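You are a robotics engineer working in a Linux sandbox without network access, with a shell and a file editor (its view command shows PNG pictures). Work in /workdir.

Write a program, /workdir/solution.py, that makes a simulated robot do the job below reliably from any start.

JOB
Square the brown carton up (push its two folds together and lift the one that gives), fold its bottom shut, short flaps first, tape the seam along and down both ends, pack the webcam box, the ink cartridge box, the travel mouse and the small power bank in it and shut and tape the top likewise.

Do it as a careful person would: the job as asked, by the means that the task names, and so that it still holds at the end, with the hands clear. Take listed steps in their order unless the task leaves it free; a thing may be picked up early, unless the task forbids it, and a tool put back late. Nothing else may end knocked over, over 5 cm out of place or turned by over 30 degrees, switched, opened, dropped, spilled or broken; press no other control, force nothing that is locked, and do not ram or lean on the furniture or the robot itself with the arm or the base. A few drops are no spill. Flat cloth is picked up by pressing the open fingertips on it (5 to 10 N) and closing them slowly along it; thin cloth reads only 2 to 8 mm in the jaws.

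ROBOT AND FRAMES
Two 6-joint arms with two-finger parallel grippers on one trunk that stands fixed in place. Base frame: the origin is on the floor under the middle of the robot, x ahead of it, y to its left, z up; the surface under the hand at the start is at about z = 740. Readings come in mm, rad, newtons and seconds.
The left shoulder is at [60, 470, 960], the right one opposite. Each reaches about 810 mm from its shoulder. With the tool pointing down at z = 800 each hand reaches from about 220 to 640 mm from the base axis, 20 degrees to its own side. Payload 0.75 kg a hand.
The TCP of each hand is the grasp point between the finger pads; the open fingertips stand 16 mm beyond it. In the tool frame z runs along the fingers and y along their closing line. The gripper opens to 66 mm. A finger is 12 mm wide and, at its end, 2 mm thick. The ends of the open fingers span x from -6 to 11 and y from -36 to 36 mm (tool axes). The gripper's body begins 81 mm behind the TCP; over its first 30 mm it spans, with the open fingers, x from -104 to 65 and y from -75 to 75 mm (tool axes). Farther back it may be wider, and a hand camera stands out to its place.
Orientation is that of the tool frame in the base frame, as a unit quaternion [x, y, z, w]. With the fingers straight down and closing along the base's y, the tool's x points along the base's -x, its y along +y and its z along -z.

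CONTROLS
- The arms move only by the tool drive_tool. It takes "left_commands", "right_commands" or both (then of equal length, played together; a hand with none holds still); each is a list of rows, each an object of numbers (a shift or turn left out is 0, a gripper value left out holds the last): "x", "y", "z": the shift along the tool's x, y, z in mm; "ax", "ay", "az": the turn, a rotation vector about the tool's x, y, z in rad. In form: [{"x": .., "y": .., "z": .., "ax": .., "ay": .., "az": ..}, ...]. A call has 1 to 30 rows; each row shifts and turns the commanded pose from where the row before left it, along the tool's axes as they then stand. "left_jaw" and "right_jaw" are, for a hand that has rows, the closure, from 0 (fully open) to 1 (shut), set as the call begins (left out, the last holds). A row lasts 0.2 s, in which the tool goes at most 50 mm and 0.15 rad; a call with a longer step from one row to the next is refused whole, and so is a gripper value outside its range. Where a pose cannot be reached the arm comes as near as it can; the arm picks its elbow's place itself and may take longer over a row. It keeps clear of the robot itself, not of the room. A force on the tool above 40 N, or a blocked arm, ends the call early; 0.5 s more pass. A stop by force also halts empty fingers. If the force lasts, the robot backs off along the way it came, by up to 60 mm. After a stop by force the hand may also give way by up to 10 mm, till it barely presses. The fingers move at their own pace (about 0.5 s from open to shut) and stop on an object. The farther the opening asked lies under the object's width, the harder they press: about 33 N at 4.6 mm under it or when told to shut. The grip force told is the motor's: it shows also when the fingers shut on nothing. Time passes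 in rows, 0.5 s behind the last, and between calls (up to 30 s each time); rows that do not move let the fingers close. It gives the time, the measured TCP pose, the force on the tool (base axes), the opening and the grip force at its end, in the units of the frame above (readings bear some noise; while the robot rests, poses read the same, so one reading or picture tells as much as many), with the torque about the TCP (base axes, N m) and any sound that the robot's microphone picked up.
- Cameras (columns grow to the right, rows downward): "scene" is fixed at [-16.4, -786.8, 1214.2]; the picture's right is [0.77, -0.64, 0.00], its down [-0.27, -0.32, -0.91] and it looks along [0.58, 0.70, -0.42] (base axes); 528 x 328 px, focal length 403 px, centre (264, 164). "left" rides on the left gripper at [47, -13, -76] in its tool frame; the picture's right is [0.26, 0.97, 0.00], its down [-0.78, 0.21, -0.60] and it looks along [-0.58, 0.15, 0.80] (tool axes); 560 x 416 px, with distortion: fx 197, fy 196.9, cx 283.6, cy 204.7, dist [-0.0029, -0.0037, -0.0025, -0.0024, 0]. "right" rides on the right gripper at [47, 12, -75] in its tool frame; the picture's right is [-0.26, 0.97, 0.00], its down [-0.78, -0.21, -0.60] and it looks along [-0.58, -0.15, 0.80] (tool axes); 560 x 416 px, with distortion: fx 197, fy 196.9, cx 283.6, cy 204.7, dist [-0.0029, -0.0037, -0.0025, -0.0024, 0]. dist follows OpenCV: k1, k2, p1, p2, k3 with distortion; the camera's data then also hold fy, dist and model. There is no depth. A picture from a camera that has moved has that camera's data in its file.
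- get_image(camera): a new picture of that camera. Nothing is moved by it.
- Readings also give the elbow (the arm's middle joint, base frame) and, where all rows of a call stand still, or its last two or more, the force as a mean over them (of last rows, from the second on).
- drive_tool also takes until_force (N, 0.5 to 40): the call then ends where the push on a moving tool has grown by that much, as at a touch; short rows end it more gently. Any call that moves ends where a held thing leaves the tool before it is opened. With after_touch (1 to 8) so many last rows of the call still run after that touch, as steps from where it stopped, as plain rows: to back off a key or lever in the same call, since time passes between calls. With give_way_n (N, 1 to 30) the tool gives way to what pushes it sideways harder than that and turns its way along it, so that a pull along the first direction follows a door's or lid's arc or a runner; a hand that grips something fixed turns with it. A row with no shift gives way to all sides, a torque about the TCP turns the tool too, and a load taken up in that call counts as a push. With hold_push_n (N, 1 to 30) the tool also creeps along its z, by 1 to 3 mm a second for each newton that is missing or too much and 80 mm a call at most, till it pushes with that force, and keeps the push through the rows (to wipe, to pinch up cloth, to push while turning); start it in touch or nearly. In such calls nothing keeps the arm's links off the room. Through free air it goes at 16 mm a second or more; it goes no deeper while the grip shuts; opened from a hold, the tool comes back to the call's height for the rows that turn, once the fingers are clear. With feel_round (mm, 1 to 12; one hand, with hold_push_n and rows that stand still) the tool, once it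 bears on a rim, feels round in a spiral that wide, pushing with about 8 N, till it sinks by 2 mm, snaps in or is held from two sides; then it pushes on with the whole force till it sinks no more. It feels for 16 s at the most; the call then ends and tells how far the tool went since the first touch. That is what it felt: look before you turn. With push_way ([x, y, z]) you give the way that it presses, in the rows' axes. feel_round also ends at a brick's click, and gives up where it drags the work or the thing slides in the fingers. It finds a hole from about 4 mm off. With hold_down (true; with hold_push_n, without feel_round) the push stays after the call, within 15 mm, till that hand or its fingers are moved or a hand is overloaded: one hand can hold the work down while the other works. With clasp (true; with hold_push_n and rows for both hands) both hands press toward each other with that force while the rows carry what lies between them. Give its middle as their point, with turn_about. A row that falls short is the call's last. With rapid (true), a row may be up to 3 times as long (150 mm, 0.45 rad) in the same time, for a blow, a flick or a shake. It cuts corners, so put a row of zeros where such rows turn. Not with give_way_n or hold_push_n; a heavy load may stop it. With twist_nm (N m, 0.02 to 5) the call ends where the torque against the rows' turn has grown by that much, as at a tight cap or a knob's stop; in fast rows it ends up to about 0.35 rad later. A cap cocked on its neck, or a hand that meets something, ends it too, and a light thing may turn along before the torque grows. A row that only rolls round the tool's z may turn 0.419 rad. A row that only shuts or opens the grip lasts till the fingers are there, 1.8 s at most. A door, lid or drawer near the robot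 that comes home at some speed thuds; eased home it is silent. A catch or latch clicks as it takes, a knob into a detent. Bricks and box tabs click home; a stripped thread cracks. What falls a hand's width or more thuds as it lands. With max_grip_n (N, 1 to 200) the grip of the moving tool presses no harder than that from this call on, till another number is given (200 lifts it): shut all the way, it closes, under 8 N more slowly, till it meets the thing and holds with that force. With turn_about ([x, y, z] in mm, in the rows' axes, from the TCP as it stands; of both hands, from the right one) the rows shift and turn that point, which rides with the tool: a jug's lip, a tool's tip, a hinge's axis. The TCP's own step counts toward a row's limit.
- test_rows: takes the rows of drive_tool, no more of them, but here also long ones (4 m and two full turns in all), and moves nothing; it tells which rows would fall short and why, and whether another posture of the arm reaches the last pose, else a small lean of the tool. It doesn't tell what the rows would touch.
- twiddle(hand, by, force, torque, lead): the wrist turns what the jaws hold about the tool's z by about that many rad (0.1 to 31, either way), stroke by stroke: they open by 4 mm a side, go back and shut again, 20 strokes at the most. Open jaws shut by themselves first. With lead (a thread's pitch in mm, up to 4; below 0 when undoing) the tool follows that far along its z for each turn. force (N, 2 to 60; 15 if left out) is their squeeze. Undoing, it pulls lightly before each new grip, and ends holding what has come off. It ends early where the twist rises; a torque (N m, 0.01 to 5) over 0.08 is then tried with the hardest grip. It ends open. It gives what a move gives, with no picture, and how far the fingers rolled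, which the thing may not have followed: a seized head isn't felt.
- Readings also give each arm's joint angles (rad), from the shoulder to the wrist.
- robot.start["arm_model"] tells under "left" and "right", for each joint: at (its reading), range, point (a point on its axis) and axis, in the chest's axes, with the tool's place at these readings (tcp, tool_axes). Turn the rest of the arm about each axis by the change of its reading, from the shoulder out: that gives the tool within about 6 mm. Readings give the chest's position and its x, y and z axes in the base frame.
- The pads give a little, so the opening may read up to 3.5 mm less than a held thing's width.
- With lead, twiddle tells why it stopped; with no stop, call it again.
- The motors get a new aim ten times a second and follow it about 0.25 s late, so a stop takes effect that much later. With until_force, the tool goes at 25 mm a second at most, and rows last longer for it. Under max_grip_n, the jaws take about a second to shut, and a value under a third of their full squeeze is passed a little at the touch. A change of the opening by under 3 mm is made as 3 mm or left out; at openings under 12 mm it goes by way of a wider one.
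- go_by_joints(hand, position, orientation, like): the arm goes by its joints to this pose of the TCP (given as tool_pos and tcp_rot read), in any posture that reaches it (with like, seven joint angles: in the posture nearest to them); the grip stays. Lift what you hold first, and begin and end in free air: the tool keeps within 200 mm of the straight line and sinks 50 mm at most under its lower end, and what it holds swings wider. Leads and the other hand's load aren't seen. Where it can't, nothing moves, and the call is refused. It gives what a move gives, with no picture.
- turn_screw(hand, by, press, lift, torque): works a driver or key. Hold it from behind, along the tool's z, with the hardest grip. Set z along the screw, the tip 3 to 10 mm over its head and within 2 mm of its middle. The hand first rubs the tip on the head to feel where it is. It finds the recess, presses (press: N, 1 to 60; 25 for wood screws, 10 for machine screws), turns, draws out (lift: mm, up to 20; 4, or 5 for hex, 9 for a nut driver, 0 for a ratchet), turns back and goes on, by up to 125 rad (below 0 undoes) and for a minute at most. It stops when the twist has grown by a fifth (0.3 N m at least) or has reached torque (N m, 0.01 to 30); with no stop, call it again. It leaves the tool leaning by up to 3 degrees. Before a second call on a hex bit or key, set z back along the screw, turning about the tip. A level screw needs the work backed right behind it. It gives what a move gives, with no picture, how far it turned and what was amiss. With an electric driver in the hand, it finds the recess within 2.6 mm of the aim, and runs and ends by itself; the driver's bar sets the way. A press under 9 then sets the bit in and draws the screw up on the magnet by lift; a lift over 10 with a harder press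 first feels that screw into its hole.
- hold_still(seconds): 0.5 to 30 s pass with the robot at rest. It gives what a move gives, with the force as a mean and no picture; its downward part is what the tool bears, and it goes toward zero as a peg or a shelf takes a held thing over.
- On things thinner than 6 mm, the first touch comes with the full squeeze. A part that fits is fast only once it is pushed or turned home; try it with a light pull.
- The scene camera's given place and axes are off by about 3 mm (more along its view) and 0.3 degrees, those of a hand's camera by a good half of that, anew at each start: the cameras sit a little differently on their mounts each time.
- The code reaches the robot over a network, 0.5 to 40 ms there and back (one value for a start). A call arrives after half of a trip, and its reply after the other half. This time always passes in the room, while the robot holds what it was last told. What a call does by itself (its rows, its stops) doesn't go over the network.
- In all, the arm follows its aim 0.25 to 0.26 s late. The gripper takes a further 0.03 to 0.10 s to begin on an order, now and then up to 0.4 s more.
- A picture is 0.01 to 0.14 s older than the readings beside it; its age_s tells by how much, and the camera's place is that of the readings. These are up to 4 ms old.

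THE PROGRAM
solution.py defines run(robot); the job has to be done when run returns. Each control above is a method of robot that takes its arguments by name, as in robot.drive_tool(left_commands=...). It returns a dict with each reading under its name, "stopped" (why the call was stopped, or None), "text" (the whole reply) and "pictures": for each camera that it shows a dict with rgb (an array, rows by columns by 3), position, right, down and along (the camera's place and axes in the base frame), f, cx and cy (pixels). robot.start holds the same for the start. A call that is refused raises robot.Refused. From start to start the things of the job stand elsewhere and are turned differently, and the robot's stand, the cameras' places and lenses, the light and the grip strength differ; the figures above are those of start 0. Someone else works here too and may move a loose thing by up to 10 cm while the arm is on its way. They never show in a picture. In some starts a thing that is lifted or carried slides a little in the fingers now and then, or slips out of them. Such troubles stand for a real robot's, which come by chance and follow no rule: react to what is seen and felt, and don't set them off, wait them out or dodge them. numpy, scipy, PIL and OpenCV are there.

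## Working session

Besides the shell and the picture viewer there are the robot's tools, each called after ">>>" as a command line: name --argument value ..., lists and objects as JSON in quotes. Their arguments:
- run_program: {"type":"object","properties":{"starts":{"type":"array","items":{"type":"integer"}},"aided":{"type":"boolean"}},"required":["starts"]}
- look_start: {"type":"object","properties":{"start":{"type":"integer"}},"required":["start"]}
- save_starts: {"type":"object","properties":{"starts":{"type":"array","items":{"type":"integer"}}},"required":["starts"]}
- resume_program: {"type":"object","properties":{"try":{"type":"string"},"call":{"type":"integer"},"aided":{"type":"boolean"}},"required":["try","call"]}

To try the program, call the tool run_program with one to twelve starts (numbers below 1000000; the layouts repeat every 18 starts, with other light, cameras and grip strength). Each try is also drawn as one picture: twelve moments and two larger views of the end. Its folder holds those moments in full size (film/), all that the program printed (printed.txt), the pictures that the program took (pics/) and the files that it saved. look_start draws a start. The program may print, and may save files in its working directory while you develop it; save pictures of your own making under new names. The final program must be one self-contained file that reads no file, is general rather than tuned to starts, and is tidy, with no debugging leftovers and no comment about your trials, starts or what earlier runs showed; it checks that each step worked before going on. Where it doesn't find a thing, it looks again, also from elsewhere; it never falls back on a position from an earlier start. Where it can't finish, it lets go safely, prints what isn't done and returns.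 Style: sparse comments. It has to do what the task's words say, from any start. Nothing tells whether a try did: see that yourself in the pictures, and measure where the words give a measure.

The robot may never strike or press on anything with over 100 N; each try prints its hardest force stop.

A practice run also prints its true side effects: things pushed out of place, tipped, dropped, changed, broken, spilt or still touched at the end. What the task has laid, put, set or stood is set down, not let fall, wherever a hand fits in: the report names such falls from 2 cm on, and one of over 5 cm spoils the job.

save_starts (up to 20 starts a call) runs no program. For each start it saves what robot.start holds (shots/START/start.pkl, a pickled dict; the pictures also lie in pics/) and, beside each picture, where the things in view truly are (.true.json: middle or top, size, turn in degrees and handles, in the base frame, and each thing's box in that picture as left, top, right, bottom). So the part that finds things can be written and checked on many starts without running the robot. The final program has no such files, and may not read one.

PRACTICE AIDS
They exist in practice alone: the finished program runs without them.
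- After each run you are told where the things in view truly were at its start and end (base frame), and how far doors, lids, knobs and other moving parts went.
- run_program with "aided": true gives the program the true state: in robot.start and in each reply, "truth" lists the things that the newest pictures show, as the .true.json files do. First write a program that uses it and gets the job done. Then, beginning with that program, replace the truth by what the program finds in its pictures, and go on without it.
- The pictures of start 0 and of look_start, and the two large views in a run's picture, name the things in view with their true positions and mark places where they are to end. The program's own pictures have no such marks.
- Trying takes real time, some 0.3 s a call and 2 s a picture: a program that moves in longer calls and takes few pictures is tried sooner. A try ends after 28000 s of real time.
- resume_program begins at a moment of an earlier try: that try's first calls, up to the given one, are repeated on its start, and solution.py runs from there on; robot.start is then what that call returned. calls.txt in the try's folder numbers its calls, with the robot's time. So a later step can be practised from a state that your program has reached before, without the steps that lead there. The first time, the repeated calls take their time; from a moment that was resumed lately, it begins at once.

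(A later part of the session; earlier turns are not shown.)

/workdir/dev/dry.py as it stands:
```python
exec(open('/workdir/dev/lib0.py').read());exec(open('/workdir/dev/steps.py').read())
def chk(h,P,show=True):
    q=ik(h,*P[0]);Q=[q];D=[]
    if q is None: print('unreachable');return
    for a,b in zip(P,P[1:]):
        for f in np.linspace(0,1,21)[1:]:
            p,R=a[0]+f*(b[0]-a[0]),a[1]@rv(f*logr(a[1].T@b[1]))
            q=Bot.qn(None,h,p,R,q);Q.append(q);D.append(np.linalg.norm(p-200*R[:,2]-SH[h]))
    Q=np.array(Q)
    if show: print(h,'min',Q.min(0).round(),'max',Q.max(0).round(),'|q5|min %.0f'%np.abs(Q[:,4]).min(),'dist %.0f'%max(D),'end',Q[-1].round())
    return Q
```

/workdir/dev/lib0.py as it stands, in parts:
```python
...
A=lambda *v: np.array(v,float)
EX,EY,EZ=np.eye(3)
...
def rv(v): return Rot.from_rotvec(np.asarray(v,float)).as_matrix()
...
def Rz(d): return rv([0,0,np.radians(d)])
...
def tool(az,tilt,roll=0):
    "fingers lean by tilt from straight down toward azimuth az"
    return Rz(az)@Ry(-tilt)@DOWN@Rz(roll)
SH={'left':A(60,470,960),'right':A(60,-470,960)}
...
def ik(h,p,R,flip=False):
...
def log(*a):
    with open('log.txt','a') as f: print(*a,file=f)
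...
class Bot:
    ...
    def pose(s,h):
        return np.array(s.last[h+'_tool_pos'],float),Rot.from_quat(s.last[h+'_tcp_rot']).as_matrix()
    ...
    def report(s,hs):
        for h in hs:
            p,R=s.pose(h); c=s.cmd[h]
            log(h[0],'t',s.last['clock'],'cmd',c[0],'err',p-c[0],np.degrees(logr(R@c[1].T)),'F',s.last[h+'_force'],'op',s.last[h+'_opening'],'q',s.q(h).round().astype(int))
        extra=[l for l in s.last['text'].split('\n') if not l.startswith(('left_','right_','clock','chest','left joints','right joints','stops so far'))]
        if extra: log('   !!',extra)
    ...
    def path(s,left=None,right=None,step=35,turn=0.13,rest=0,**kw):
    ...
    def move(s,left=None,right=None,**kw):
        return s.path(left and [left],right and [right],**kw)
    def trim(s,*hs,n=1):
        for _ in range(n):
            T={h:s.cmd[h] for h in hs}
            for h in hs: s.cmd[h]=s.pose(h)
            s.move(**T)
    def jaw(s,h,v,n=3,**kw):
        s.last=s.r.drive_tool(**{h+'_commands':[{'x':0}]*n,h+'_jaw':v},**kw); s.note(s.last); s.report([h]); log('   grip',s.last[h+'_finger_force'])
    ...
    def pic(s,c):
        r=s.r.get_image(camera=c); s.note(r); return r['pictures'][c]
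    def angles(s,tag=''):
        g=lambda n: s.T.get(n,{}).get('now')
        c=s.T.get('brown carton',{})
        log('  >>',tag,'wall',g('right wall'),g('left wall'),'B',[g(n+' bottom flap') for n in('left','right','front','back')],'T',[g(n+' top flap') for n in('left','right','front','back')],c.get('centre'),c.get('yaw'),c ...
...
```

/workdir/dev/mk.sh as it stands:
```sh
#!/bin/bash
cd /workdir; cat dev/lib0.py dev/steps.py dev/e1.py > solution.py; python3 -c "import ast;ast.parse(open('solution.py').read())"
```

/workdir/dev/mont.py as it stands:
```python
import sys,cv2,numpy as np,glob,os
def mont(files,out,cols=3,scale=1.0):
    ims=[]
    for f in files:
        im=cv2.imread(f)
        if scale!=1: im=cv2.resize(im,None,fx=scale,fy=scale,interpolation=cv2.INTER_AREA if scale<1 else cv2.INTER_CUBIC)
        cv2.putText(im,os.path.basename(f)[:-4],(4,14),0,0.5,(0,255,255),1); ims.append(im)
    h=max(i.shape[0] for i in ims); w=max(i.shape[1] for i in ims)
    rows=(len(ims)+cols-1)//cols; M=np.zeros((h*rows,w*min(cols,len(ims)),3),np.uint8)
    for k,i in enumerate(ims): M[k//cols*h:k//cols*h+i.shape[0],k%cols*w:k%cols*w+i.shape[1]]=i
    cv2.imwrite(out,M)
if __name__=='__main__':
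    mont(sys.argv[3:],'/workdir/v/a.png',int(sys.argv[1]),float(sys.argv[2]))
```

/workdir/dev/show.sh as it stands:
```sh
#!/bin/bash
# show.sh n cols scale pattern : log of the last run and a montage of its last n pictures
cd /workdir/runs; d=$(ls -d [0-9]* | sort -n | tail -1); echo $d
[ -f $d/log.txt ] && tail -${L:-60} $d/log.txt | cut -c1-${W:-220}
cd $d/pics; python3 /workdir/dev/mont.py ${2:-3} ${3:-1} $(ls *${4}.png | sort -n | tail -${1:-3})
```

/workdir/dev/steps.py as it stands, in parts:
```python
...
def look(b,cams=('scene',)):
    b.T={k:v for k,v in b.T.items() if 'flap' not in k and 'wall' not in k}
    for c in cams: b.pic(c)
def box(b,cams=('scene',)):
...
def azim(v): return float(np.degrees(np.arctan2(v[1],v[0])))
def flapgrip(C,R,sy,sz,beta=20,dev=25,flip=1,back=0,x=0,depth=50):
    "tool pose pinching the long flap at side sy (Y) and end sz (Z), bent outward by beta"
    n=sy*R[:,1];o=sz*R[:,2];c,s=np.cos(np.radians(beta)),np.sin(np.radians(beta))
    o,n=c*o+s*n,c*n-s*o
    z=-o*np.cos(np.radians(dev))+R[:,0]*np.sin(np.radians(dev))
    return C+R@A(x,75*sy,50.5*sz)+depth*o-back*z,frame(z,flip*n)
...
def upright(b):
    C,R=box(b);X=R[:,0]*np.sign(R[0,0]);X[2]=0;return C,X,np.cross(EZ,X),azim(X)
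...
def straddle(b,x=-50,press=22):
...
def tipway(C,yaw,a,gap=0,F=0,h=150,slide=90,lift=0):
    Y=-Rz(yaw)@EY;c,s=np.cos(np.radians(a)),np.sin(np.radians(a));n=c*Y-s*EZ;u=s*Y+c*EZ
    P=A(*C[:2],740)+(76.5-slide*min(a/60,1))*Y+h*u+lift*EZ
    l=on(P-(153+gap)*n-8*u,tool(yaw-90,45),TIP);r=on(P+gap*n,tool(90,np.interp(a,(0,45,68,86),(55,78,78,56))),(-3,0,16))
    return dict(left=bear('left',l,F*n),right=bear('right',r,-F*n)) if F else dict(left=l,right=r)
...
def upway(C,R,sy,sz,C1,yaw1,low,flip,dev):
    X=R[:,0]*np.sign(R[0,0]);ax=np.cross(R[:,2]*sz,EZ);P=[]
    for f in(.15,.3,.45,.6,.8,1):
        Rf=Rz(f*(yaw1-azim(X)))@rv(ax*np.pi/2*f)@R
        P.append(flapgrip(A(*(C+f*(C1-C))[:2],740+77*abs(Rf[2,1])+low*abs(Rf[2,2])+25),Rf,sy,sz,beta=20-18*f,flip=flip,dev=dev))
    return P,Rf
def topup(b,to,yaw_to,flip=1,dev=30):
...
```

```bash
cd /workdir
cat >> dev/steps.py <<'E'
SIZE={'webcam box':(85,52,50),'ink cartridge box':(90,36,48),'travel mouse':(94,55,33),'small power bank':(98,44,23)}
def pick(b,name,off=12,depth=22,pitch=25):
    t=b.T[name];c=A(*t['centre'][:2],740);yaw=t['yaw']+(90 if t['size'][0]<t['size'][1] else 0)
    az=azim(c-SH['left']);yaw=az-20+(yaw-az+20+90)%180-90;u=Rz(yaw)@EX
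    R=tool(yaw,pitch);p=c+off*u+max(SIZE[name][2]-depth+15,20)*EZ
    log(name,p,yaw,ik('left',p,R))
    b.move(left=(p+170*EZ-40*u,R),left_jaw=0);b.move(left=(p+45*EZ,R),rest=1);b.trim('left');b.move(left=(p,R),step=12,rest=1);b.jaw('left',1,5,max_grip_n=20)
    b.pic('left');p1,R1=b.pose('left');b.move(left=(p+200*EZ-40*u,R),step=25)
    return p1[2]-740
def inpose(C,X,x,z,side=0,y=-27,pitch=25):
    Y=np.cross(EZ,X);return A(*C[:2],0)+x*X+y*Y+z*EZ,rv(-Y*np.radians(side))@tool(azim(X)-90,pitch)
def items(b):
    look(b,('left','scene'))
    for n in SIZE: t=b.T.get(n);log('    ',n,t and (t['centre'],t['yaw'],t['tilt']))
def place(b,name,way,h):
    C,X,Y,yaw=upright(b);x,z,side=way[0]
    b.path(left=[inpose(C,X,x,990,max(side,10),y=120),inpose(C,X,x,985,max(side,10))],step=30,rest=1);b.trim('left');b.pic('left')
    b.path(left=[inpose(C,X,x,880,side)],step=15,rest=1);b.trim('left');b.report(['left'])
    for x,z,side in way:
        b.move(left=inpose(C,X,x,z+h,side),step=10,rest=1);b.report(['left']);box(b)
    b.jaw('left',1-(SIZE[name][1]+10)/66,4);items(b)
    b.path(left=[inpose(C,X,x,880,side),inpose(C,X,x,970,max(side,10))],step=20);items(b);box(b);b.angles()
def pack(b):
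    b.pic('scene');T=dict(b.T)
    for name,way,depth in(('small power bank',[(-25,752,0)],14),('ink cartridge box',[(25,756,0),(-5,752,0),(-5,746,0)],22),('webcam box',[(55,756,20)],22),('travel mouse',[(22,798,0)],22)):
        b.move(left=(A(400,200,1000),tool(-40,15)));b.pic('left');b.pic('scene')
        place(b,name,way,pick(b,name,depth=depth))
E
cat > /tmp/t.py <<'E'
exec(open('/workdir/dev/dry.py').read())
C1=A(395,-30,866);W=tipway(C1,0,72)
R=np.c_[-EX,EZ,EY];C=A(410,-140,818)
for dev in(-30,-22,-15,-8):
      P,Rf=upway(C,R,1,1,A(395,45,792),-30,52,-1,dev)
      print(dev,end=' ');chk('left',[W['left'],flapgrip(C,R,1,1,flip=-1,dev=dev,back=70),flapgrip(C,R,1,1,flip=-1,dev=dev)]+P+[flapgrip(A(395,45,792),Rf,1,1,flip=-1,dev=dev,beta=2,back=80)])
C=A(395,45,792);X=Rz(-30)@EX
for x,side in((-25,0),(25,0),(55,20)):
    chk('left',[inpose(C,X,x,990,max(side,10),y=120),inpose(C,X,x,985,max(side,10)),inpose(C,X,x,880,side),inpose(C,X,x,780,side)])
print(inpose(C,X,55,800,20)[1][:,2]*100)
E
python3 /tmp/t.py; grep -n "" runs/049_start17/calls.txt | sed -n 244,259p
```

```text
-30 left min [ 49.  22.  59. -24.   7. -94.] max [ 68.  42. 117. 172.  54.  48.] |q5|min 7 dist 544 end [ 68.  23.  82. -24.  54.  48.]
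-22 left min [ 47.  22.  59. -16.  17. -74.] max [ 66.  42. 115. 146.  65.  40.] |q5|min 17 dist 545 end [ 66.  28.  71. -16.  65.  40.]
-15 left min [ 44.  24.  55. -10.  26. -59.] max [ 64.  42. 111. 127.  76.  35.] |q5|min 26 dist 562 end [ 64.  34.  58. -10.  76.  35.]
-8 left min [ 40.  26.  42.  -6.  34. -56.] max [ 62.  45. 106. 111.  90.  32.] |q5|min 34 dist 584 end [62. 43. 42. -6. 90. 31.]
left min [  29.   18.   76.   23.   52. -100.] max [ 48.  44.  83.  31.  71. -81.] |q5|min 52 dist 511 end [ 47.  44.  80.  31.  52. -92.]
left min [ 30.  29.  58.  22.  60. -97.] max [ 46.  53.  66.  28.  77. -80.] |q5|min 60 dist 556 end [ 45.  53.  62.  28.  60. -88.]
left min [  30.   29.   60.   21.   36. -102.] max [ 46.  49.  75.  33.  66. -84.] |q5|min 36 dist 552 end [  46.   49.   74.   33.   36. -102.]
[  5.7 -52.1 -85.2]
244:244 356.7 s get_image
245:245 358.0 s drive_tool
246:246 358.1 s get_image
247:247 361.4 s drive_tool
248:248 363.0 s drive_tool
249:249 364.7 s drive_tool
250:250 364.7 s get_image
251:251 368.5 s drive_tool
252:252 368.6 s get_image
253:253 372.3 s drive_tool
254:254 372.4 s get_image
255:255 373.7 s drive_tool
256:256 373.7 s get_image
257:257 375.9 s drive_tool
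258:258 377.3 s drive_tool
259:259 377.3 s get_image
```

```bash
cd /workdir; cat > dev/e1.py <<'E'
def run(robot):
    b=Bot(robot);b.quiet=True
    b.move(right=(A(380,-400,980),tool(12,0)))
    topup(b,(395,45),-30,-1,-20)
    pack(b)
E
dev/mk.sh
```

```text
(no output)
```

>>> resume_program --try "049_start17" --call 246 --aided true

```text
start 17: the program ran to its end; ended at 502 s after 120 calls; force stops 10, the hardest at 48 N; side effects: spares ink on the floor; picture: runs/050_start17/film.png
truly, at the start (base frame, mm): brown carton middle [430.0, -156.0, 742.0], turned -78.0 degrees; webcam box middle [330.0, 61.0, 765.0], turned -174.0 degrees; brown carton inside top [386.0, -165.0, 818.0], turned -78.0 degrees; ink cartridge box middle [507.0, 255.0, 764.0], turned 125.0 degrees; travel mouse middle [452.0, 78.0, 756.0], turned -115.0 degrees; small power bank middle [588.0, 127.0, 751.0], turned 7.0 degrees; brown carton left wall middle [422.0, -122.0, 748.0], turned to 2.0 degrees (shut 90.0, open 0.0); brown carton left bottom flap middle [339.0, -139.0, 748.0], turned to 0.0 degrees (shut 90.0, open 0.0); brown carton back bottom flap middle [374.0, -321.0, 751.0], turned to 0.0 degrees (shut 90.0, open 0.0); brown carton front bottom flap middle [343.0, -175.0, 742.0], turned to 0.0 degrees (shut 90.0, open 0.0); brown carton back wall middle [461.0, -303.0, 751.0], turned to 178.0 degrees (shut 90.0, open 0.0); brown carton left top flap middle [505.0, -104.0, 748.0], turned to 0.0 degrees (shut 90.0, open 0.0); brown carton right bottom flap middle [385.0, -355.0, 744.0], turned to -0.0 degrees (shut 90.0, open 0.0); brown carton right wall middle [468.0, -337.0, 744.0], turned to 2.0 degrees (shut 90.0, open 0.0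); brown carton front top flap middle [517.0, -138.0, 742.0], turned to 0.0 degrees (shut 90.0, open 0.0); brown carton back top flap middle [548.0, -284.0, 751.0], turned to 0.0 degrees (shut 90.0, open 0.0)
truly, at the end (base frame, mm): webcam box middle [453.0, -110.0, 766.0], turned 83.0 degrees; brown carton inside top [258.0, 66.0, 818.0], turned -43.0 degrees; small power bank middle [557.0, 144.0, 751.0], turned 5.0 degrees; brown carton back wall middle [290.0, 98.0, 895.0], turned to 90.7 degrees (shut 90.0, open 0.0); brown carton back bottom flap middle [255.0, 61.0, 857.0], turned to 89.9 degrees (shut 90.0, open 0.0); brown carton back top flap middle [351.0, 163.0, 896.0], turned to -0.5 degrees (shut 90.0, open 0.0); brown carton right bottom flap middle [311.0, 14.0, 819.0], turned to 89.8 degrees (shut 90.0, open 0.0); brown carton right wall middle [371.0, 22.0, 819.0], turned to 89.3 degrees (shut 90.0, open 0.0); brown carton front bottom flap middle [254.0, 62.0, 780.0], turned to 90.1 degrees (shut 90.0, open 0.0); brown carton right top flap middle [429.0, 84.0, 818.0], turned to -0.0 degrees (shut 90.0, open 0.0); blue tape gun middle [518.0, -592.0, 769.0], turned 24.0 degrees
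truly, parts that move: brown carton left wall turns from 90 (shut) to 0 (open) degrees: 2 at the start, 2 to 90.4 on the way, 89.3 at the end; brown carton left bottom flap turns from 90 (shut) to 0 (open) degrees: 0 at the start, 0 to 90 on the way, 89.8 at the end; brown carton back bottom flap turns from 90 (shut) to 0 (open) degrees: 0 at the start, 0 to 90.3 on the way, 89.9 at the end; brown carton front bottom flap turns from 90 (shut) to 0 (open) degrees: 0 at the start, 0 to 90.3 on the way, 90.1 at the end; brown carton back wall turns from 90 (shut) to 0 (open) degrees: 178 at the start, 89.6 to 178 on the way, 90.7 at the end; brown carton left top flap turns from 90 (shut) to 0 (open) degrees: 0 at the start, 0 to 0 on the way, -0 at the end; brown carton right bottom flap turns from 90 (shut) to 0 (open) degrees: -0 at the start, -0 to 89.9 on the way, 89.8 at the end; brown carton right wall turns from 90 (shut) to 0 (open) degrees: 2 at the start, 2 to 90.4 on the way, 89.3 at the end
```

```bash
cd /workdir; L=100 W=150 dev/show.sh 20 4 0.6 "left"
```

```text
050_start17
   !! ['stopped in row 9 (left hand): the force on the tool passed its limit at 40 N (the readings are from after the stop); the commanded pose is now
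  box [348.9 -12.7 825. ] X [ 81.2 -58.3   0.1] Z [57.7 80.4 14.3] n 7 res 1.6
l t 406.2 cmd [308.1 -33.7 920.8] err [ 3.3 -0.2  4.3] [-0.8 -0.3  0.5] F [-1.1, 1.5, 2.1] op 54.3 q [ 54  33  73  31  61 -87]
   grip 0.0
     webcam box ([324.0, 394.0, 765.0], 180.0, 0)
     ink cartridge box ([507.0, 255.0, 764.0], 125.0, 0)
     travel mouse ([447.0, 394.0, 756.0], -91.0, 0)
     small power bank ([557.0, 144.0, 751.0], 5.0, 0)
     webcam box ([324.0, 394.0, 765.0], 180.0, 0)
     ink cartridge box ([507.0, 255.0, 764.0], 125.0, 0)
     travel mouse ([447.0, 394.0, 756.0], -91.0, 0)
     small power bank ([557.0, 144.0, 751.0], 5.0, 0)
  box [338.2  25.6 818.7] X [ 75.6 -65.5   0. ] Z [65.5 75.6 -0.1] n 7 res 1.2
  >>  wall 90.3 90.3 B [89.9, 89.9, 90.2, 90.1] T [None, -0.0, 0.4, -0.6] [356.0, 5.0, 742.0] -36.0 0
ink cartridge box [513.9 245.2 781. ] -54.999999999999986 [ 21.   34.8  99.7  30.5  27.8 -59. ]
l t 419.3 cmd [513.9 245.2 781. ] err [ 4.  -2.7  4. ] [-0.2 -0.6 -0.4] F [-2.1, 0.3, 3.6] op 34.8 q [ 21  35  99  30  28 -59]
   grip 21.4
  box [338.2  25.6 818.7] X [ 75.6 -65.5   0. ] Z [65.5 75.6 -0.1] n 7 res 1.2
l t 429.9 cmd [339.4 -11.1 880. ] err [  2.1 -13.6  41. ] [-4.3 -1.1  0.6] F [-2.8, 3.9, 1.0] op 35.4 q [ 51  40  61  28  72 -87]
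   !! ['stopped in row 2 (left hand): the force on the tool passed its limit at 43 N (the readings are from after the stop); the commanded pose is now
l t 429.9 cmd [341.5 -24.7 921. ] err [0. 0. 0.] [0. 0. 0.] F [-2.8, 3.9, 1.0] op 35.4 q [ 51  40  61  28  72 -87]
   !! ['stopped in row 2 (left hand): the force on the tool passed its limit at 43 N (the readings are from after the stop); the commanded pose is now
l t 432.1 cmd [339.4 -11.1 801. ] err [ -5.7 -26.2 121.8] [-8.4 -1.7  0.2] F [-2.3, 4.1, -0.6] op 34.8 q [ 52  39  63  31  68 -89]
   !! ['stopped in row 9 (left hand): the force on the tool passed its limit at 42 N (the readings are from after the stop); the commanded pose is now
l t 432.1 cmd [333.7 -37.3 922.8] err [0. 0. 0.] [0. 0. 0.] F [-2.3, 4.1, -0.6] op 34.8 q [ 52  39  63  31  68 -89]
   !! ['stopped in row 9 (left hand): the force on the tool passed its limit at 42 N (the readings are from after the stop); the commanded pose is now
  box [334.6  16.5 822.5] X [ 76.4 -64.5  -0. ] Z [64.3 76.1  8.1] n 7 res 1.1
l t 434.5 cmd [316.8   8.5 797. ] err [ 17.5 -43.4 126.7] [-11.5  -3.5   1.7] F [-5.0, 8.9, -0.9] op 34.8 q [ 52  36  69  33  62 -92]
   !! ['stopped in row 9 (left hand): the force on the tool passed its limit at 44 N (the readings are from after the stop); the commanded pose is now
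l t 434.5 cmd [334.3 -34.9 923.7] err [0. 0. 0.] [0. 0. 0.] F [-5.0, 8.9, -0.9] op 34.8 q [ 52  36  69  33  62 -92]
   !! ['stopped in row 9 (left hand): the force on the tool passed its limit at 44 N (the readings are from after the stop); the commanded pose is now
  box [334.7  16.8 822.3] X [ 76.3 -64.7   0.1] Z [64.5 76.1  7.5] n 7 res 1.6
l t 436.8 cmd [316.8   8.5 791. ] err [ 17.2 -43.8 132.9] [-13.3  -4.2   2.3] F [-5.1, 4.3, 0.9] op 34.8 q [ 52  35  72  34  59 -94]
   !! ['stopped in row 9 (left hand): the force on the tool passed its limit at 43 N (the readings are from after the stop); the commanded pose is now
l t 436.8 cmd [334.  -35.3 923.9] err [0. 0. 0.] [0. 0. 0.] F [-5.1, 4.3, 0.9] op 34.8 q [ 52  35  72  34  59 -94]
   !! ['stopped in row 9 (left hand): the force on the tool passed its limit at 43 N (the readings are from after the stop); the commanded pose is now
  box [334.6  15.7 822.5] X [ 76.4 -64.5   0.1] Z [64.3 76.2  7.9] n 7 res 1.4
l t 438.4 cmd [334.  -35.3 923.9] err [ 1.  -0.9  1.4] [-0.3 -0.1  0.1] F [1.9, -3.2, 2.9] op 45.6 q [ 52  35  72  34  59 -94]
   grip 0.3
     webcam box ([324.0, 394.0, 765.0], 180.0, 0)
     ink cartridge box ([343.0, -24.0, 923.0], 53.0, 4)
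     travel mouse ([447.0, 394.0, 756.0], -91.0, 0)
     small power bank ([557.0, 144.0, 751.0], 5.0, 0)
     webcam box ([324.0, 394.0, 765.0], 180.0, 0)
     ink cartridge box ([330.0, 22.0, 921.0], 51.0, 0)
     travel mouse ([447.0, 394.0, 756.0], -91.0, 0)
     small power bank ([557.0, 144.0, 751.0], 5.0, 0)
  box [315.   59.5 818.3] X [ 74.  -67.3   0. ] Z [67.3 74.   0. ] n 6 res 0.9
  >>  wall 89.8 None B [None, 89.8, 90.1, 90.0] T [None, -0.0, 0.4, -0.5] [339.0, 25.0, 742.0] -41.0 0
webcam box [336. 394. 783.] 2.842170943040401e-14 [  21.6    9.   151.5 -113.4    9.8  133.5]
l t 452.8 cmd [336. 394. 783.] err [1.2 0.8 0.5] [-0.4 -0.2  0.3] F [-3.2, 0.1, 0.5] op 50.8 q [  21    9  151 -116   10  136]
   grip 21.0
  box [315.   59.5 818.3] X [ 74.  -67.3   0. ] Z [67.3 74.   0. ] n 6 res 0.9
l t 466.1 cmd [337.5   2.5 880. ] err [ 12.1 -18.   49.2] [-6.2 -3.1  1.6] F [2.4, -4.1, 10.3] op 52.1 q [  52   27   86   34   42 -106]
   !! ['stopped in row 2 (left hand): the force on the tool passed its limit at 46 N (the readings are from after the stop); the commanded pose is now
l t 466.1 cmd [349.6 -15.5 929.2] err [0. 0. 0.] [0. 0. 0.] F [2.4, -4.1, 10.3] op 52.1 q [  52   27   86   34   42 -106]
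   !! ['stopped in row 2 (left hand): the force on the tool passed its limit at 46 N (the readings are from after the stop); the commanded pose is now
l t 468.4 cmd [337.5   2.5 799.5] err [ 18.6 -25.  133.8] [-9.9 -5.4  1.6] F [0.0, -0.2, -1.1] op 51.8 q [  51   26   87   39   37 -111]
   !! ['stopped in row 9 (left hand): the force on the tool passed its limit at 40 N (the readings are from after the stop); the commanded pose is now
l t 468.4 cmd [356.1 -22.5 933.3] err [0. 0. 0.] [0. 0. 0.] F [0.0, -0.2, -1.1] op 51.8 q [  51   26   87   39   37 -111]
   !! ['stopped in row 9 (left hand): the force on the tool passed its limit at 40 N (the readings are from after the stop); the commanded pose is now
  box [316.6  50.4 818.4] X [ 76.3 -64.6  -0.1] Z [64.6 76.3 -0. ] n 7 res 1.4
l t 470.0 cmd [356.1 -22.5 933.3] err [ 0.3 -0.3  0.4] [-0.2 -0.2 -0. ] F [1.6, -2.3, 1.2] op 62.1 q [  51   26   87   39   37 -111]
   grip 0.3
     webcam box ([367.0, -17.0, 929.0], 47.0, 17)
     ink cartridge box ([326.0, 146.0, 18.0], -134.0, 90)
     travel mouse ([447.0, 394.0, 756.0], -91.0, 0)
     small power bank ([557.0, 144.0, 751.0], 5.0, 0)
     webcam box ([350.0, 12.0, 922.0], 44.0, 0)
     ink cartridge box ([326.0, 146.0, 18.0], -134.0, 90)
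     travel mouse ([447.0, 394.0, 756.0], -91.0, 0)
     small power bank ([557.0, 144.0, 751.0], 5.0, 0)
  box [299.5  82.  818.3] X [ 74.9 -66.3   0. ] Z [66.3 74.9  0. ] n 6 res 0.9
  >>  wall 89.8 None B [None, 89.8, 90.1, 89.9] T [None, -0.0, 0.4, -0.5] [339.0, 25.0, 742.0] -41.0 0
travel mouse [459.  393.8 766. ] -1.0 [ 13.4  24.2 126.7 -48.4   7.   59.4]
l t 483.6 cmd [459.  393.8 766. ] err [4.7 1.4 0.3] [ 0.  -0.7  0.4] F [-1.9, 0.3, 3.8] op 0.0 q [ 13  25 126 -52   7  63]
   grip 16.3
  box [299.5  82.  818.3] X [ 74.9 -66.3   0. ] Z [66.3 74.9  0. ] n 6 res 0.9
l t 495.5 cmd [298.1  47.2 880. ] err [  5.2 -11.5  39.5] [-4.3 -1.6  0.7] F [1.1, -0.5, 0.0] op 0.0 q [ 51  25  86  29  63 -93]
   !! ['stopped in row 2 (left hand): the force on the tool passed its limit at 44 N (the readings are from after the stop); the commanded pose is now
l t 495.5 cmd [303.3  35.7 919.5] err [0. 0. 0.] [0. 0. 0.] F [1.1, -0.5, 0.0] op 0.0 q [ 51  25  86  29  63 -93]
   !! ['stopped in row 2 (left hand): the force on the tool passed its limit at 44 N (the readings are from after the stop); the commanded pose is now
l t 497.4 cmd [298.1  47.2 824.3] err [  6.4 -17.1  95.4] [-7.1 -2.6  0.9] F [-2.8, 4.1, 0.8] op 0.3 q [ 50  25  87  32  60 -96]
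   !! ['stopped in row 7 (left hand): the force on the tool passed its limit at 40 N (the readings are from after the stop); the commanded pose is now
l t 497.4 cmd [304.5  30.1 919.7] err [0. 0. 0.] [0. 0. 0.] F [-2.8, 4.1, 0.8] op 0.3 q [ 50  25  87  32  60 -96]
   !! ['stopped in row 7 (left hand): the force on the tool passed its limit at 40 N (the readings are from after the stop); the commanded pose is now
  box [303.1  70.3 819.1] X [ 76.  -65.    0.1] Z [65.  76.   1.3] n 6 res 1.7
l t 499.6 cmd [304.5  30.1 919.7] err [ 2.5 -2.2  4. ] [-0.7 -0.   0.1] F [3.9, -5.3, 3.3] op 64.8 q [ 50  25  87  32  60 -96]
   !! ['heard: thud']
   grip 0.1
     webcam box ([453.0, -110.0, 766.0], 83.0, 90)
     ink cartridge box ([326.0, 146.0, 18.0], -134.0, 90)
     travel mouse ([426.0, 328.0, 756.0], -92.0, 0)
     small power bank ([557.0, 144.0, 751.0], 5.0, 0)
     webcam box ([453.0, -110.0, 766.0], 83.0, 90)
     ink cartridge box ([326.0, 146.0, 18.0], -134.0, 90)
     travel mouse ([426.0, 328.0, 756.0], -92.0, 0)
     small power bank ([557.0, 144.0, 751.0], 5.0, 0)
  box [289.5  98.4 818.4] X [ 73.  -68.4  -0.3] Z [68.4 73.  -0.3] n 6 res 0.8
  >>  wall 89.3 None B [None, 89.8, 90.1, 89.9] T [None, -0.0, 0.4, -0.5] [339.0, 25.0, 742.0] -41.0 0
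```

View /workdir/v/a.png

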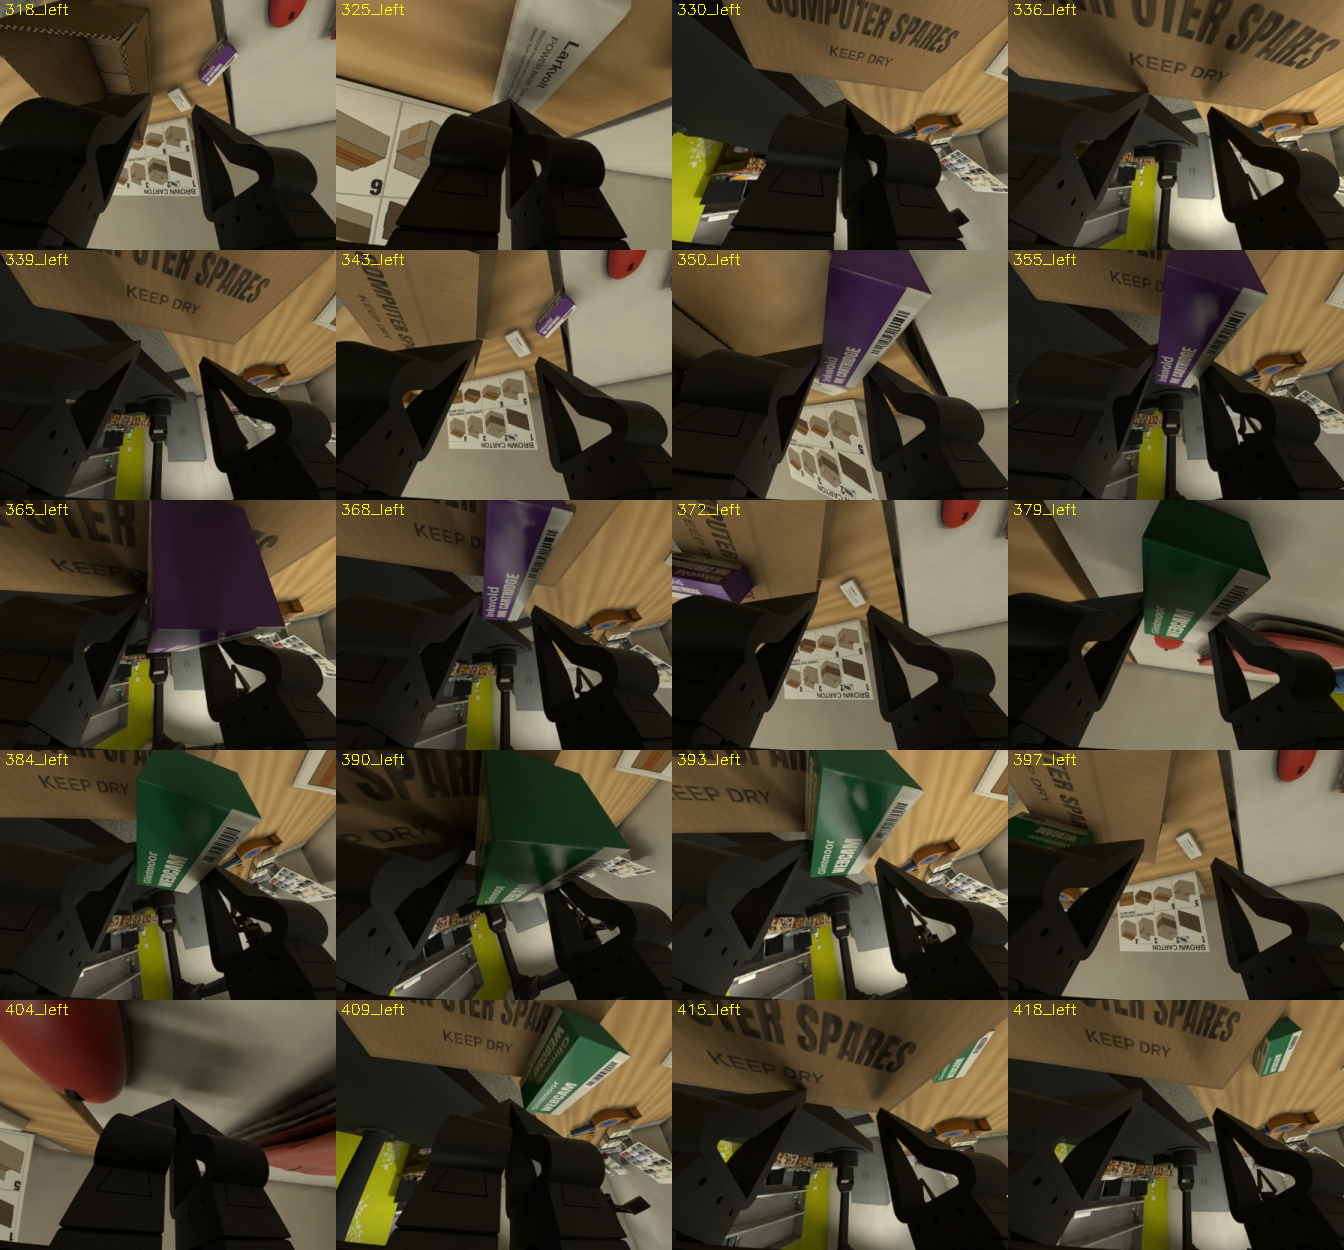

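```bash
cd /workdir; head -24 runs/050_start17/log.txt | cut -c1-220; cd runs/050_start17/pics; python3 /workdir/dev/mont.py 4 0.7 $(ls *scene.png | sort -n | awk -F_ '$1>=298' | head -8)
```

```text
  box [ 415.1 -141.3  818.8] X [100.    1.2  -0. ] Z [ -1.2 100.    0.1] n 7 res 1.4
l t 369.1 cmd [414.  -43.9 911. ] err [ 0.7 -2.2 13.4] [-1.4 -0.1  0.4] F [-1.7, 4.6, 3.0] op 3.5 q [ 50  33  97 141  28 -67]
   grip 21.2
  box [ 415.3 -143.5  823.7] X [100.    1.7  -0.3] Z [-1.7 99.4 10.5] n 7 res 1.3
  box [417.9 -43.9 861.5] X [ 97.3 -22.7   3.6] Z [11.5 61.4 78.1] n 7 res 1.5
  box [407.   36.8 822.4] X [ 85.7 -51.3   4.4] Z [-3.7  2.3 99.9] n 7 res 1.4
  box [407.5  36.  799.5] X [ 85.8 -51.2   4. ] Z [-3.3  2.4 99.9] n 7 res 1.3
l t 376.9 cmd [356.6 -21.5 895.4] err [ 1.6 -1.7 12.8] [-1.2 -0.7  0.1] F [1.3, -1.3, 3.3] op 2.7 q [ 63  36  68 -14  60  39]
l t 378.7 cmd [356.6 -21.5 895.4] err [ 1.8 -1.3 12.7] [-1.2 -0.7  0.1] F [-0.5, 2.3, -0.5] op 39.7 q [ 63  36  68 -14  60  39]
   grip 0.0
  box [409.2  35.5 792.4] X [ 85.7 -51.6  -0.1] Z [  0.1  -0.1 100. ] n 7 res 1.9
  >>  wall 90.4 90.4 B [89.9, None, 90.2, 90.1] T [0.0, -0.0, 1.2, -1.4] [450.0, 101.0, 792.0] -31.0 90
small power bank [599.9 128.5 764. ] 7.000000000000014 [ 37.7  62.4  47.3 -21.5  54.   54.9]
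l t 390.4 cmd [599.9 128.5 764. ] err [ 5.1 -5.8 15.7] [ 0.4 -2.4 -1.6] F [-1.6, -0.7, 24.7] op 0.0 q [ 38  61  47 -23  54  54]
   grip 16.1
  box [355.4   5.4 818.8] X [ 80.8 -59.    0.1] Z [59.  80.8  0. ] n 7 res 1.6
l t 402.2 cmd [319.3  -1.7 880. ] err [  0.5 -13.6  40.3] [-4.3 -1.2  0.2] F [-1.1, 2.0, -0.3] op 0.0 q [ 53  34  71  28  65 -84]
   !! ['stopped in row 2 (left hand): the force on the tool passed its limit at 48 N (the readings are from after the stop); the commanded pose is now the measured one']
l t 402.2 cmd [319.8 -15.3 920.3] err [0. 0. 0.] [0. 0. 0.] F [-1.1, 2.0, -0.3] op 0.0 q [ 53  34  71  28  65 -84]
   !! ['stopped in row 2 (left hand): the force on the tool passed its limit at 48 N (the readings are from after the stop); the commanded pose is now the measured one']
l t 404.4 cmd [319.3  -1.7 791.7] err [-11.2 -32.  129.1] [-8.7 -2.4 -1.1] F [-3.7, 7.5, -0.1] op 0.0 q [ 54  34  73  31  61 -87]
   !! ['stopped in row 9 (left hand): the force on the tool passed its limit at 40 N (the readings are from after the stop); the commanded pose is now the measured one']
l t 404.4 cmd [308.1 -33.7 920.8] err [0. 0. 0.] [0. 0. 0.] F [-3.7, 7.5, -0.1] op 0.0 q [ 54  34  73  31  61 -87]
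   !! ['stopped in row 9 (left hand): the force on the tool passed its limit at 40 N (the readings are from after the stop); the commanded pose is now the measured one']
```

View /workdir/v/a.png

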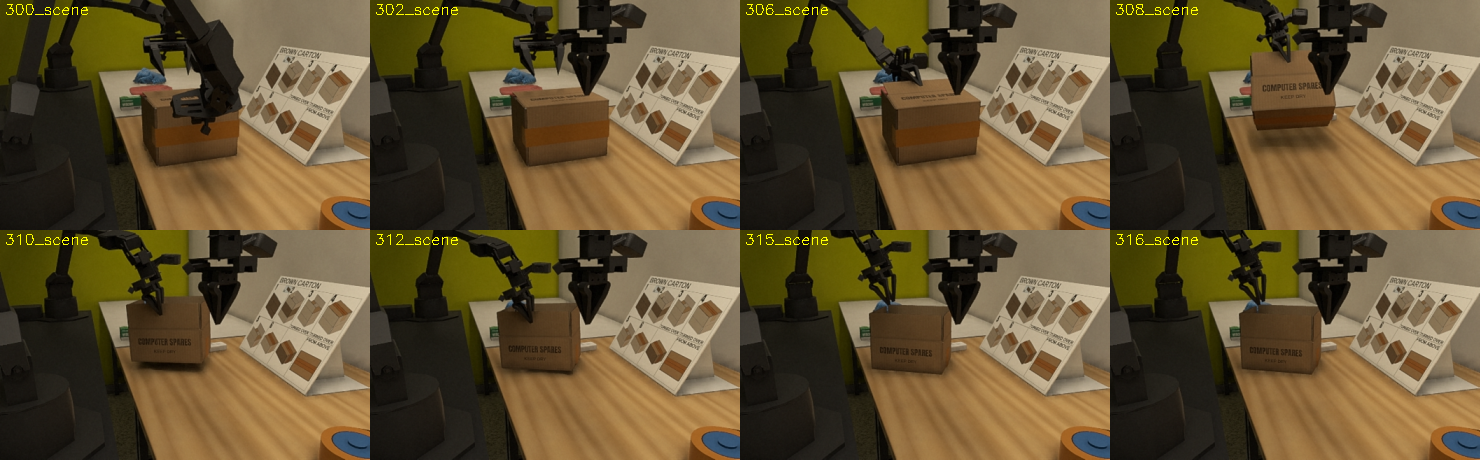

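```bash
cd /workdir
python3 - <<'E'
s=open('dev/steps.py').read()
s=s.replace("yaw=az-20+(yaw-az+20+90)%180-90;u=Rz(yaw)@EX\n","yaw=az-20+(yaw-az+20+90)%180-90;u=Rz(yaw)@EX\n    if abs(ik('left',c+30*EZ,tool(yaw,pitch))[4])<22: pitch=0\n")
s=s.replace("max(SIZE[name][2]-depth+15,20)*EZ","max(SIZE[name][2]-depth+15,19)*EZ")
s=s.replace("('travel mouse',[(22,798,0)],22)","('travel mouse',[(22,798,0)],30)")
s=s.replace("        place(b,name,way,pick(b,name,depth=depth))","        h=pick(b,name,depth=depth)\n        if b.last['left_opening']<20: return\n        place(b,name,way,h)\n        if b.T['brown carton']['tilt']<80: return")
s=s.replace("        b.move(left=inpose(C,X,x,z+h,side),step=10,rest=1);b.report(['left']);box(b)","        b.move(left=inpose(C,X,x,z+h,side),step=10,rest=1);b.report(['left']);items(b)")
s=s.replace("    for n in SIZE: t=b.T.get(n);log('    ',n,t and (t['centre'],t['yaw'],t['tilt']))","    C,X,Y,yaw=upright(b);log('    ',[(n[:6],((A(*t['centre'])-C*A(1,1,0))@np.c_[X,Y,EZ]).round().tolist(),round(t['yaw']-yaw)%180,t['tilt']) for n in SIZE for t in[b.T.get(n)] if t and np.linalg.norm(A(*t['centre'])-C)<150])")
open('dev/steps.py','w').write(s)
E
cat > dev/e1.py <<'E'
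def run(robot):
    b=Bot(robot);b.quiet=True
    b.trim('left','right');b.move(right=(A(380,-400,980),tool(12,0)))
    b.move(left=(A(400,200,1000),tool(-40,15)));b.pic('left');b.pic('scene')
    h=pick(b,'small power bank',off=0,depth=18);R=tool(-80,15)
    b.move(left=(A(400,240,900),R));b.move(left=(A(400,230,744+h),R),step=15,rest=1);b.jaw('left',0,3);b.move(left=(A(400,230,1000),R))
    b.move(left=(A(400,60,1000),tool(-90,45)))
    topup(b,(395,30),-30,-1,-20)
    pack(b)
E
dev/mk.sh
```

```text
(no output)
```

>>> resume_program --try "049_start17" --call 246 --aided true

```text
start 17: the program ran to its end; ended at 477 s after 108 calls; force stops 0; side effects: small power bank was let fall 2 cm into its place; picture: runs/051_start17/film.png
truly, at the start (base frame, mm): brown carton middle [430.0, -156.0, 742.0], turned -78.0 degrees; webcam box middle [330.0, 61.0, 765.0], turned -174.0 degrees; brown carton inside top [386.0, -165.0, 818.0], turned -78.0 degrees; ink cartridge box middle [507.0, 255.0, 764.0], turned 125.0 degrees; travel mouse middle [452.0, 78.0, 756.0], turned -115.0 degrees; small power bank middle [588.0, 127.0, 751.0], turned 7.0 degrees; brown carton left wall middle [422.0, -122.0, 748.0], turned to 2.0 degrees (shut 90.0, open 0.0); brown carton left bottom flap middle [339.0, -139.0, 748.0], turned to 0.0 degrees (shut 90.0, open 0.0); brown carton back bottom flap middle [374.0, -321.0, 751.0], turned to 0.0 degrees (shut 90.0, open 0.0); brown carton front bottom flap middle [343.0, -175.0, 742.0], turned to 0.0 degrees (shut 90.0, open 0.0); brown carton back wall middle [461.0, -303.0, 751.0], turned to 178.0 degrees (shut 90.0, open 0.0); brown carton left top flap middle [505.0, -104.0, 748.0], turned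 to 0.0 degrees (shut 90.0, open 0.0); brown carton right bottom flap middle [385.0, -355.0, 744.0], turned to -0.0 degrees (shut 90.0, open 0.0); brown carton right wall middle [468.0, -337.0, 744.0], turned to 2.0 degrees (shut 90.0, open 0.0); brown carton front top flap middle [517.0, -138.0, 742.0], turned to 0.0 degrees (shut 90.0, open 0.0); brown carton back top flap middle [548.0, -284.0, 751.0], turned to 0.0 degrees (shut 90.0, open 0.0)
truly, at the end (base frame, mm): brown carton middle [431.0, 110.0, 792.0], turned -31.0 degrees; webcam box middle [303.0, 329.0, 765.0], turned 180.0 degrees; travel mouse middle [447.0, 394.0, 756.0], turned -91.0 degrees; folded red t-shirt middle [470.0, 570.0, 771.0], turned -89.0 degrees; brown carton left top flap middle [295.0, 101.0, 877.0], turned to -0.0 degrees (shut 90.0, open 0.0); blue tape gun middle [518.0, -592.0, 769.0], turned 24.0 degrees; folded cream t-shirt middle [473.0, 575.0, 750.0], turned -91.0 degrees; brown carton front top flap middle [430.0, 109.0, 881.0], turned to 1.2 degrees (shut 90.0, open 0.0); brown carton back top flap middle [351.0, -23.0, 881.0], turned to -1.8 degrees (shut 90.0, open 0.0); brown carton right top flap middle [487.0, -13.0, 877.0], turned to -0.0 degrees (shut 90.0, open 0.0); brown carton back wall middle [351.0, -22.0, 792.0], turned to 89.6 degrees (shut 90.0, open 0.0); brown carton right wall middle [487.0, -13.0, 792.0], turned to 90.4 degrees (shut 90.0, open 0.0)
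truly, parts that move: brown carton left wall turns from 90 (shut) to 0 (open) degrees: 2 at the start, 2 to 90.4 on the way, 90.4 at the end; brown carton left bottom flap turns from 90 (shut) to 0 (open) degrees: 0 at the start, 0 to 89.9 on the way, 89.9 at the end; brown carton back bottom flap turns from 90 (shut) to 0 (open) degrees: 0 at the start, 0 to 90.2 on the way, 90.1 at the end; brown carton front bottom flap turns from 90 (shut) to 0 (open) degrees: 0 at the start, 0 to 90.2 on the way, 90.2 at the end; brown carton back wall turns from 90 (shut) to 0 (open) degrees: 178 at the start, 89.6 to 178 on the way, 89.6 at the end; brown carton left top flap turns from 90 (shut) to 0 (open) degrees: 0 at the start, 0 to 0 on the way, -0 at the end; brown carton right bottom flap turns from 90 (shut) to 0 (open) degrees: -0 at the start, -0 to 89.9 on the way, 89.9 at the end; brown carton right wall turns from 90 (shut) to 0 (open) degrees: 2 at the start, 2 to 90.4 on the way, 90.4 at the end
```

```bash
cd /workdir; L=100 W=190 dev/show.sh 20 4 0.6 "left"
```

```text
051_start17
small power bank [588. 127. 760.] 7.000000000000014 [ 38.5  60.4  52.1 -22.6  51.6  57.2]
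l t 373.1 cmd [588. 127. 760.] err [ 4.9 -1.6  2.4] [-0.7 -0.7  0.1] F [4.3, -4.2, 3.6] op 43.5 q [ 38  61  51 -23  51  57]
   grip 21.2
l t 383.3 cmd [400.  230.  766.4] err [6.2 1.6 1.3] [-0.7 -0.5  0.9] F [0.4, 0.5, -1.1] op 65.9 q [ 29  29 113  24  30 -70]
   grip 0.1
  box [ 415.1 -141.4  818.7] X [100.    1.1  -0. ] Z [ -1.1 100.    0. ] n 6 res 1.3
l t 393.5 cmd [414.1 -43.9 910.9] err [7.2 4.1 3. ] [-1.  -0.5  0.8] F [-3.2, 5.2, 2.2] op 4.1 q [ 49  34  98 142  28 -68]
   grip 21.5
  box [ 415.8 -145.8  818.8] X [100.    0.2  -0. ] Z [ -0.2 100.    0.5] n 6 res 1.6
  box [415.9 -45.1 847.6] X [ 97.  -24.2   2.3] Z [13.4 61.2 77.9] n 6 res 1.6
  box [405.   30.5 810.4] X [ 86.2 -50.6   2.1] Z [ -1.    2.3 100. ] n 8 res 1.6
  box [406.2  29.6 793.6] X [ 86.  -51.    1.3] Z [ -1.1   0.6 100. ] n 8 res 1.8
l t 401.3 cmd [356.7 -36.5 895.5] err [6.8 1.9 3.1] [-0.5 -1.2  0.4] F [3.3, -3.0, 5.2] op 2.7 q [ 63  40  63 -15  61  39]
l t 403.1 cmd [356.7 -36.5 895.5] err [6.8 1.7 3.1] [-0.6 -1.   0.3] F [0.4, -1.8, 1.1] op 39.7 q [ 63  40  63 -15  61  39]
   grip 0.1
  box [406.5  29.5 792.5] X [ 86.2 -50.7  -0. ] Z [  0.  -0. 100.] n 8 res 1.4
  >>  wall 90.4 90.4 B [89.9, 89.9, 90.2, 90.1] T [-0.0, -0.0, 1.2, -3.1] [446.0, 95.0, 792.0] -31.0 90
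small power bank [406.1 223.2 764. ] -80.0 [ 26.3  29.4 116.   47.8  27.4 -95.4]
l t 415.1 cmd [406.1 223.2 764. ] err [ 0.6 -1.   1. ] [0.1 0.  0.2] F [-4.7, 3.0, 3.6] op 43.5 q [ 26  29 116  47  28 -94]
   grip 20.5
  box [406.5  29.5 792.5] X [ 86.2 -50.7  -0. ] Z [  0.  -0. 100.] n 8 res 1.4
l t 424.4 cmd [371.3  18.9 880. ] err [ 0.8 -2.5 -0.3] [-0.5  0.   0.2] F [-3.7, 1.6, -0.1] op 43.5 q [ 47  39  70  27  66 -83]
l t 427.3 cmd [371.3  18.9 777. ] err [  2.4 -11.6  16.6] [-2.2 -0.3 -0.2] F [-8.9, 8.2, 12.7] op 43.5 q [ 47  47  72  31  55 -91]
  box [406.   28.8 793.6] X [ 86.2 -50.8   0. ] Z [ -0.9  -1.5 100. ] n 8 res 1.8
     [('small ', [-18.0, -23.0, 778.0], 89, 2)]
l t 429.9 cmd [371.3  18.9 777. ] err [  3.1 -12.6  16.8] [-2.7 -0.6 -0.4] F [6.1, -4.9, -1.5] op 53.5 q [ 47  47  72  31  55 -91]
   grip 0.0
  box [406.5  29.  792.5] X [ 86.1 -50.8  -0. ] Z [  0.  -0. 100.] n 8 res 1.7
     [('small ', [-17.0, -24.0, 757.0], 89, 5)]
  box [406.5  29.  792.5] X [ 86.1 -50.8  -0. ] Z [  0.  -0. 100.] n 8 res 1.7
     [('small ', [-17.0, -24.0, 757.0], 89, 5)]
  box [406.5  29.  792.5] X [ 86.1 -50.8  -0. ] Z [  0.  -0. 100.] n 8 res 1.7
  >>  wall 90.4 90.4 B [89.9, 89.9, 90.2, 90.1] T [-0.0, -0.0, 1.2, -2.9] [446.0, 95.0, 792.0] -31.0 90
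ink cartridge box [513.9 245.2 781. ] -54.999999999999986 [ 21.   34.8  99.7  30.5  27.8 -59. ]
l t 443.5 cmd [513.9 245.2 781. ] err [ 4.3 -2.2 -0.5] [-0.2 -0.6 -0.5] F [-3.7, 2.5, 2.8] op 34.8 q [ 21  36  99  31  28 -60]
   grip 20.8
  box [406.5  29.  792.5] X [ 86.1 -50.8  -0. ] Z [  0.  -0. 100.] n 8 res 1.7
l t 453.2 cmd [414.3  -7.  880. ] err [ 1.9 -1.7  1.4] [-0.2 -0.1  0.4] F [2.1, -2.2, 2.2] op 34.8 q [ 45  51  47  25  76 -79]
l t 455.8 cmd [414.3  -7.  796.5] err [ 2.  -2.1  3.1] [-0.4 -0.2  0.2] F [-4.1, 2.3, 2.4] op 34.8 q [ 45  57  52  27  67 -85]
  box [406.5  29.  792.5] X [ 86.1 -50.8  -0. ] Z [  0.  -0. 100.] n 8 res 1.7
     [('ink ca', [27.0, -12.0, 780.0], 91, 1), ('small ', [-17.0, -24.0, 757.0], 89, 5)]
l t 457.5 cmd [388.5   8.3 792.5] err [ 9.9 -0.3  1.7] [-1.   0.2  2. ] F [13.1, -11.6, 1.8] op 34.8 q [ 45  51  65  29  60 -87]
  box [391.   44.  792.5] X [ 85.9 -51.1  -0. ] Z [  0.  -0. 100.] n 8 res 1.7
     [('ink ca', [23.0, -12.0, 776.0], 93, 0), ('small ', [-18.0, -24.0, 757.0], 92, 5)]
l t 458.6 cmd [388.5   8.3 786.5] err [10.7 -1.2  7.8] [-1.3 -0.1  1.8] F [7.6, -5.1, 5.3] op 34.8 q [ 45  51  65  29  59 -87]
  box [391.   44.  792.5] X [ 85.9 -51.1  -0. ] Z [  0.  -0. 100.] n 8 res 1.7
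     [('ink ca', [25.0, -12.0, 776.0], 93, 0), ('small ', [-18.0, -24.0, 757.0], 92, 5)]
l t 460.7 cmd [388.5   8.3 786.5] err [ 9.6 -1.1  7.8] [-1.3  0.1  1.6] F [-4.6, 4.2, 0.5] op 45.9 q [ 45  51  65  29  59 -88]
   grip 0.1
  box [391.   44.  792.5] X [ 85.9 -51.1  -0. ] Z [  0.  -0. 100.] n 8 res 1.7
     [('ink ca', [22.0, -12.0, 770.0], 91, 7), ('small ', [-18.0, -24.0, 757.0], 92, 5)]
  box [391.   44.  792.5] X [ 85.9 -51.1  -0. ] Z [  0.  -0. 100.] n 8 res 1.7
     [('ink ca', [24.0, -13.0, 770.0], 92, 7), ('small ', [-18.0, -24.0, 757.0], 92, 5)]
  box [391.   44.  792.5] X [ 85.9 -51.1  -0. ] Z [  0.  -0. 100.] n 8 res 1.7
  >>  wall 90.4 90.4 B [89.9, 89.9, 90.2, 90.1] T [-0.0, -0.0, 1.2, -1.8] [431.0, 110.0, 792.0] -31.0 90
webcam box [336. 394. 783.] 2.842170943040401e-14 [ 15.4  13.5 134.7  -0.   31.8  15.4]
l t 474.4 cmd [336. 394. 783.] err [ 3.4  1.6 -1.2] [-0.2 -0.3  0.3] F [0.8, 1.7, 3.3] op 0.0 q [ 15  14 134   0  31  15]
   grip 15.3
```

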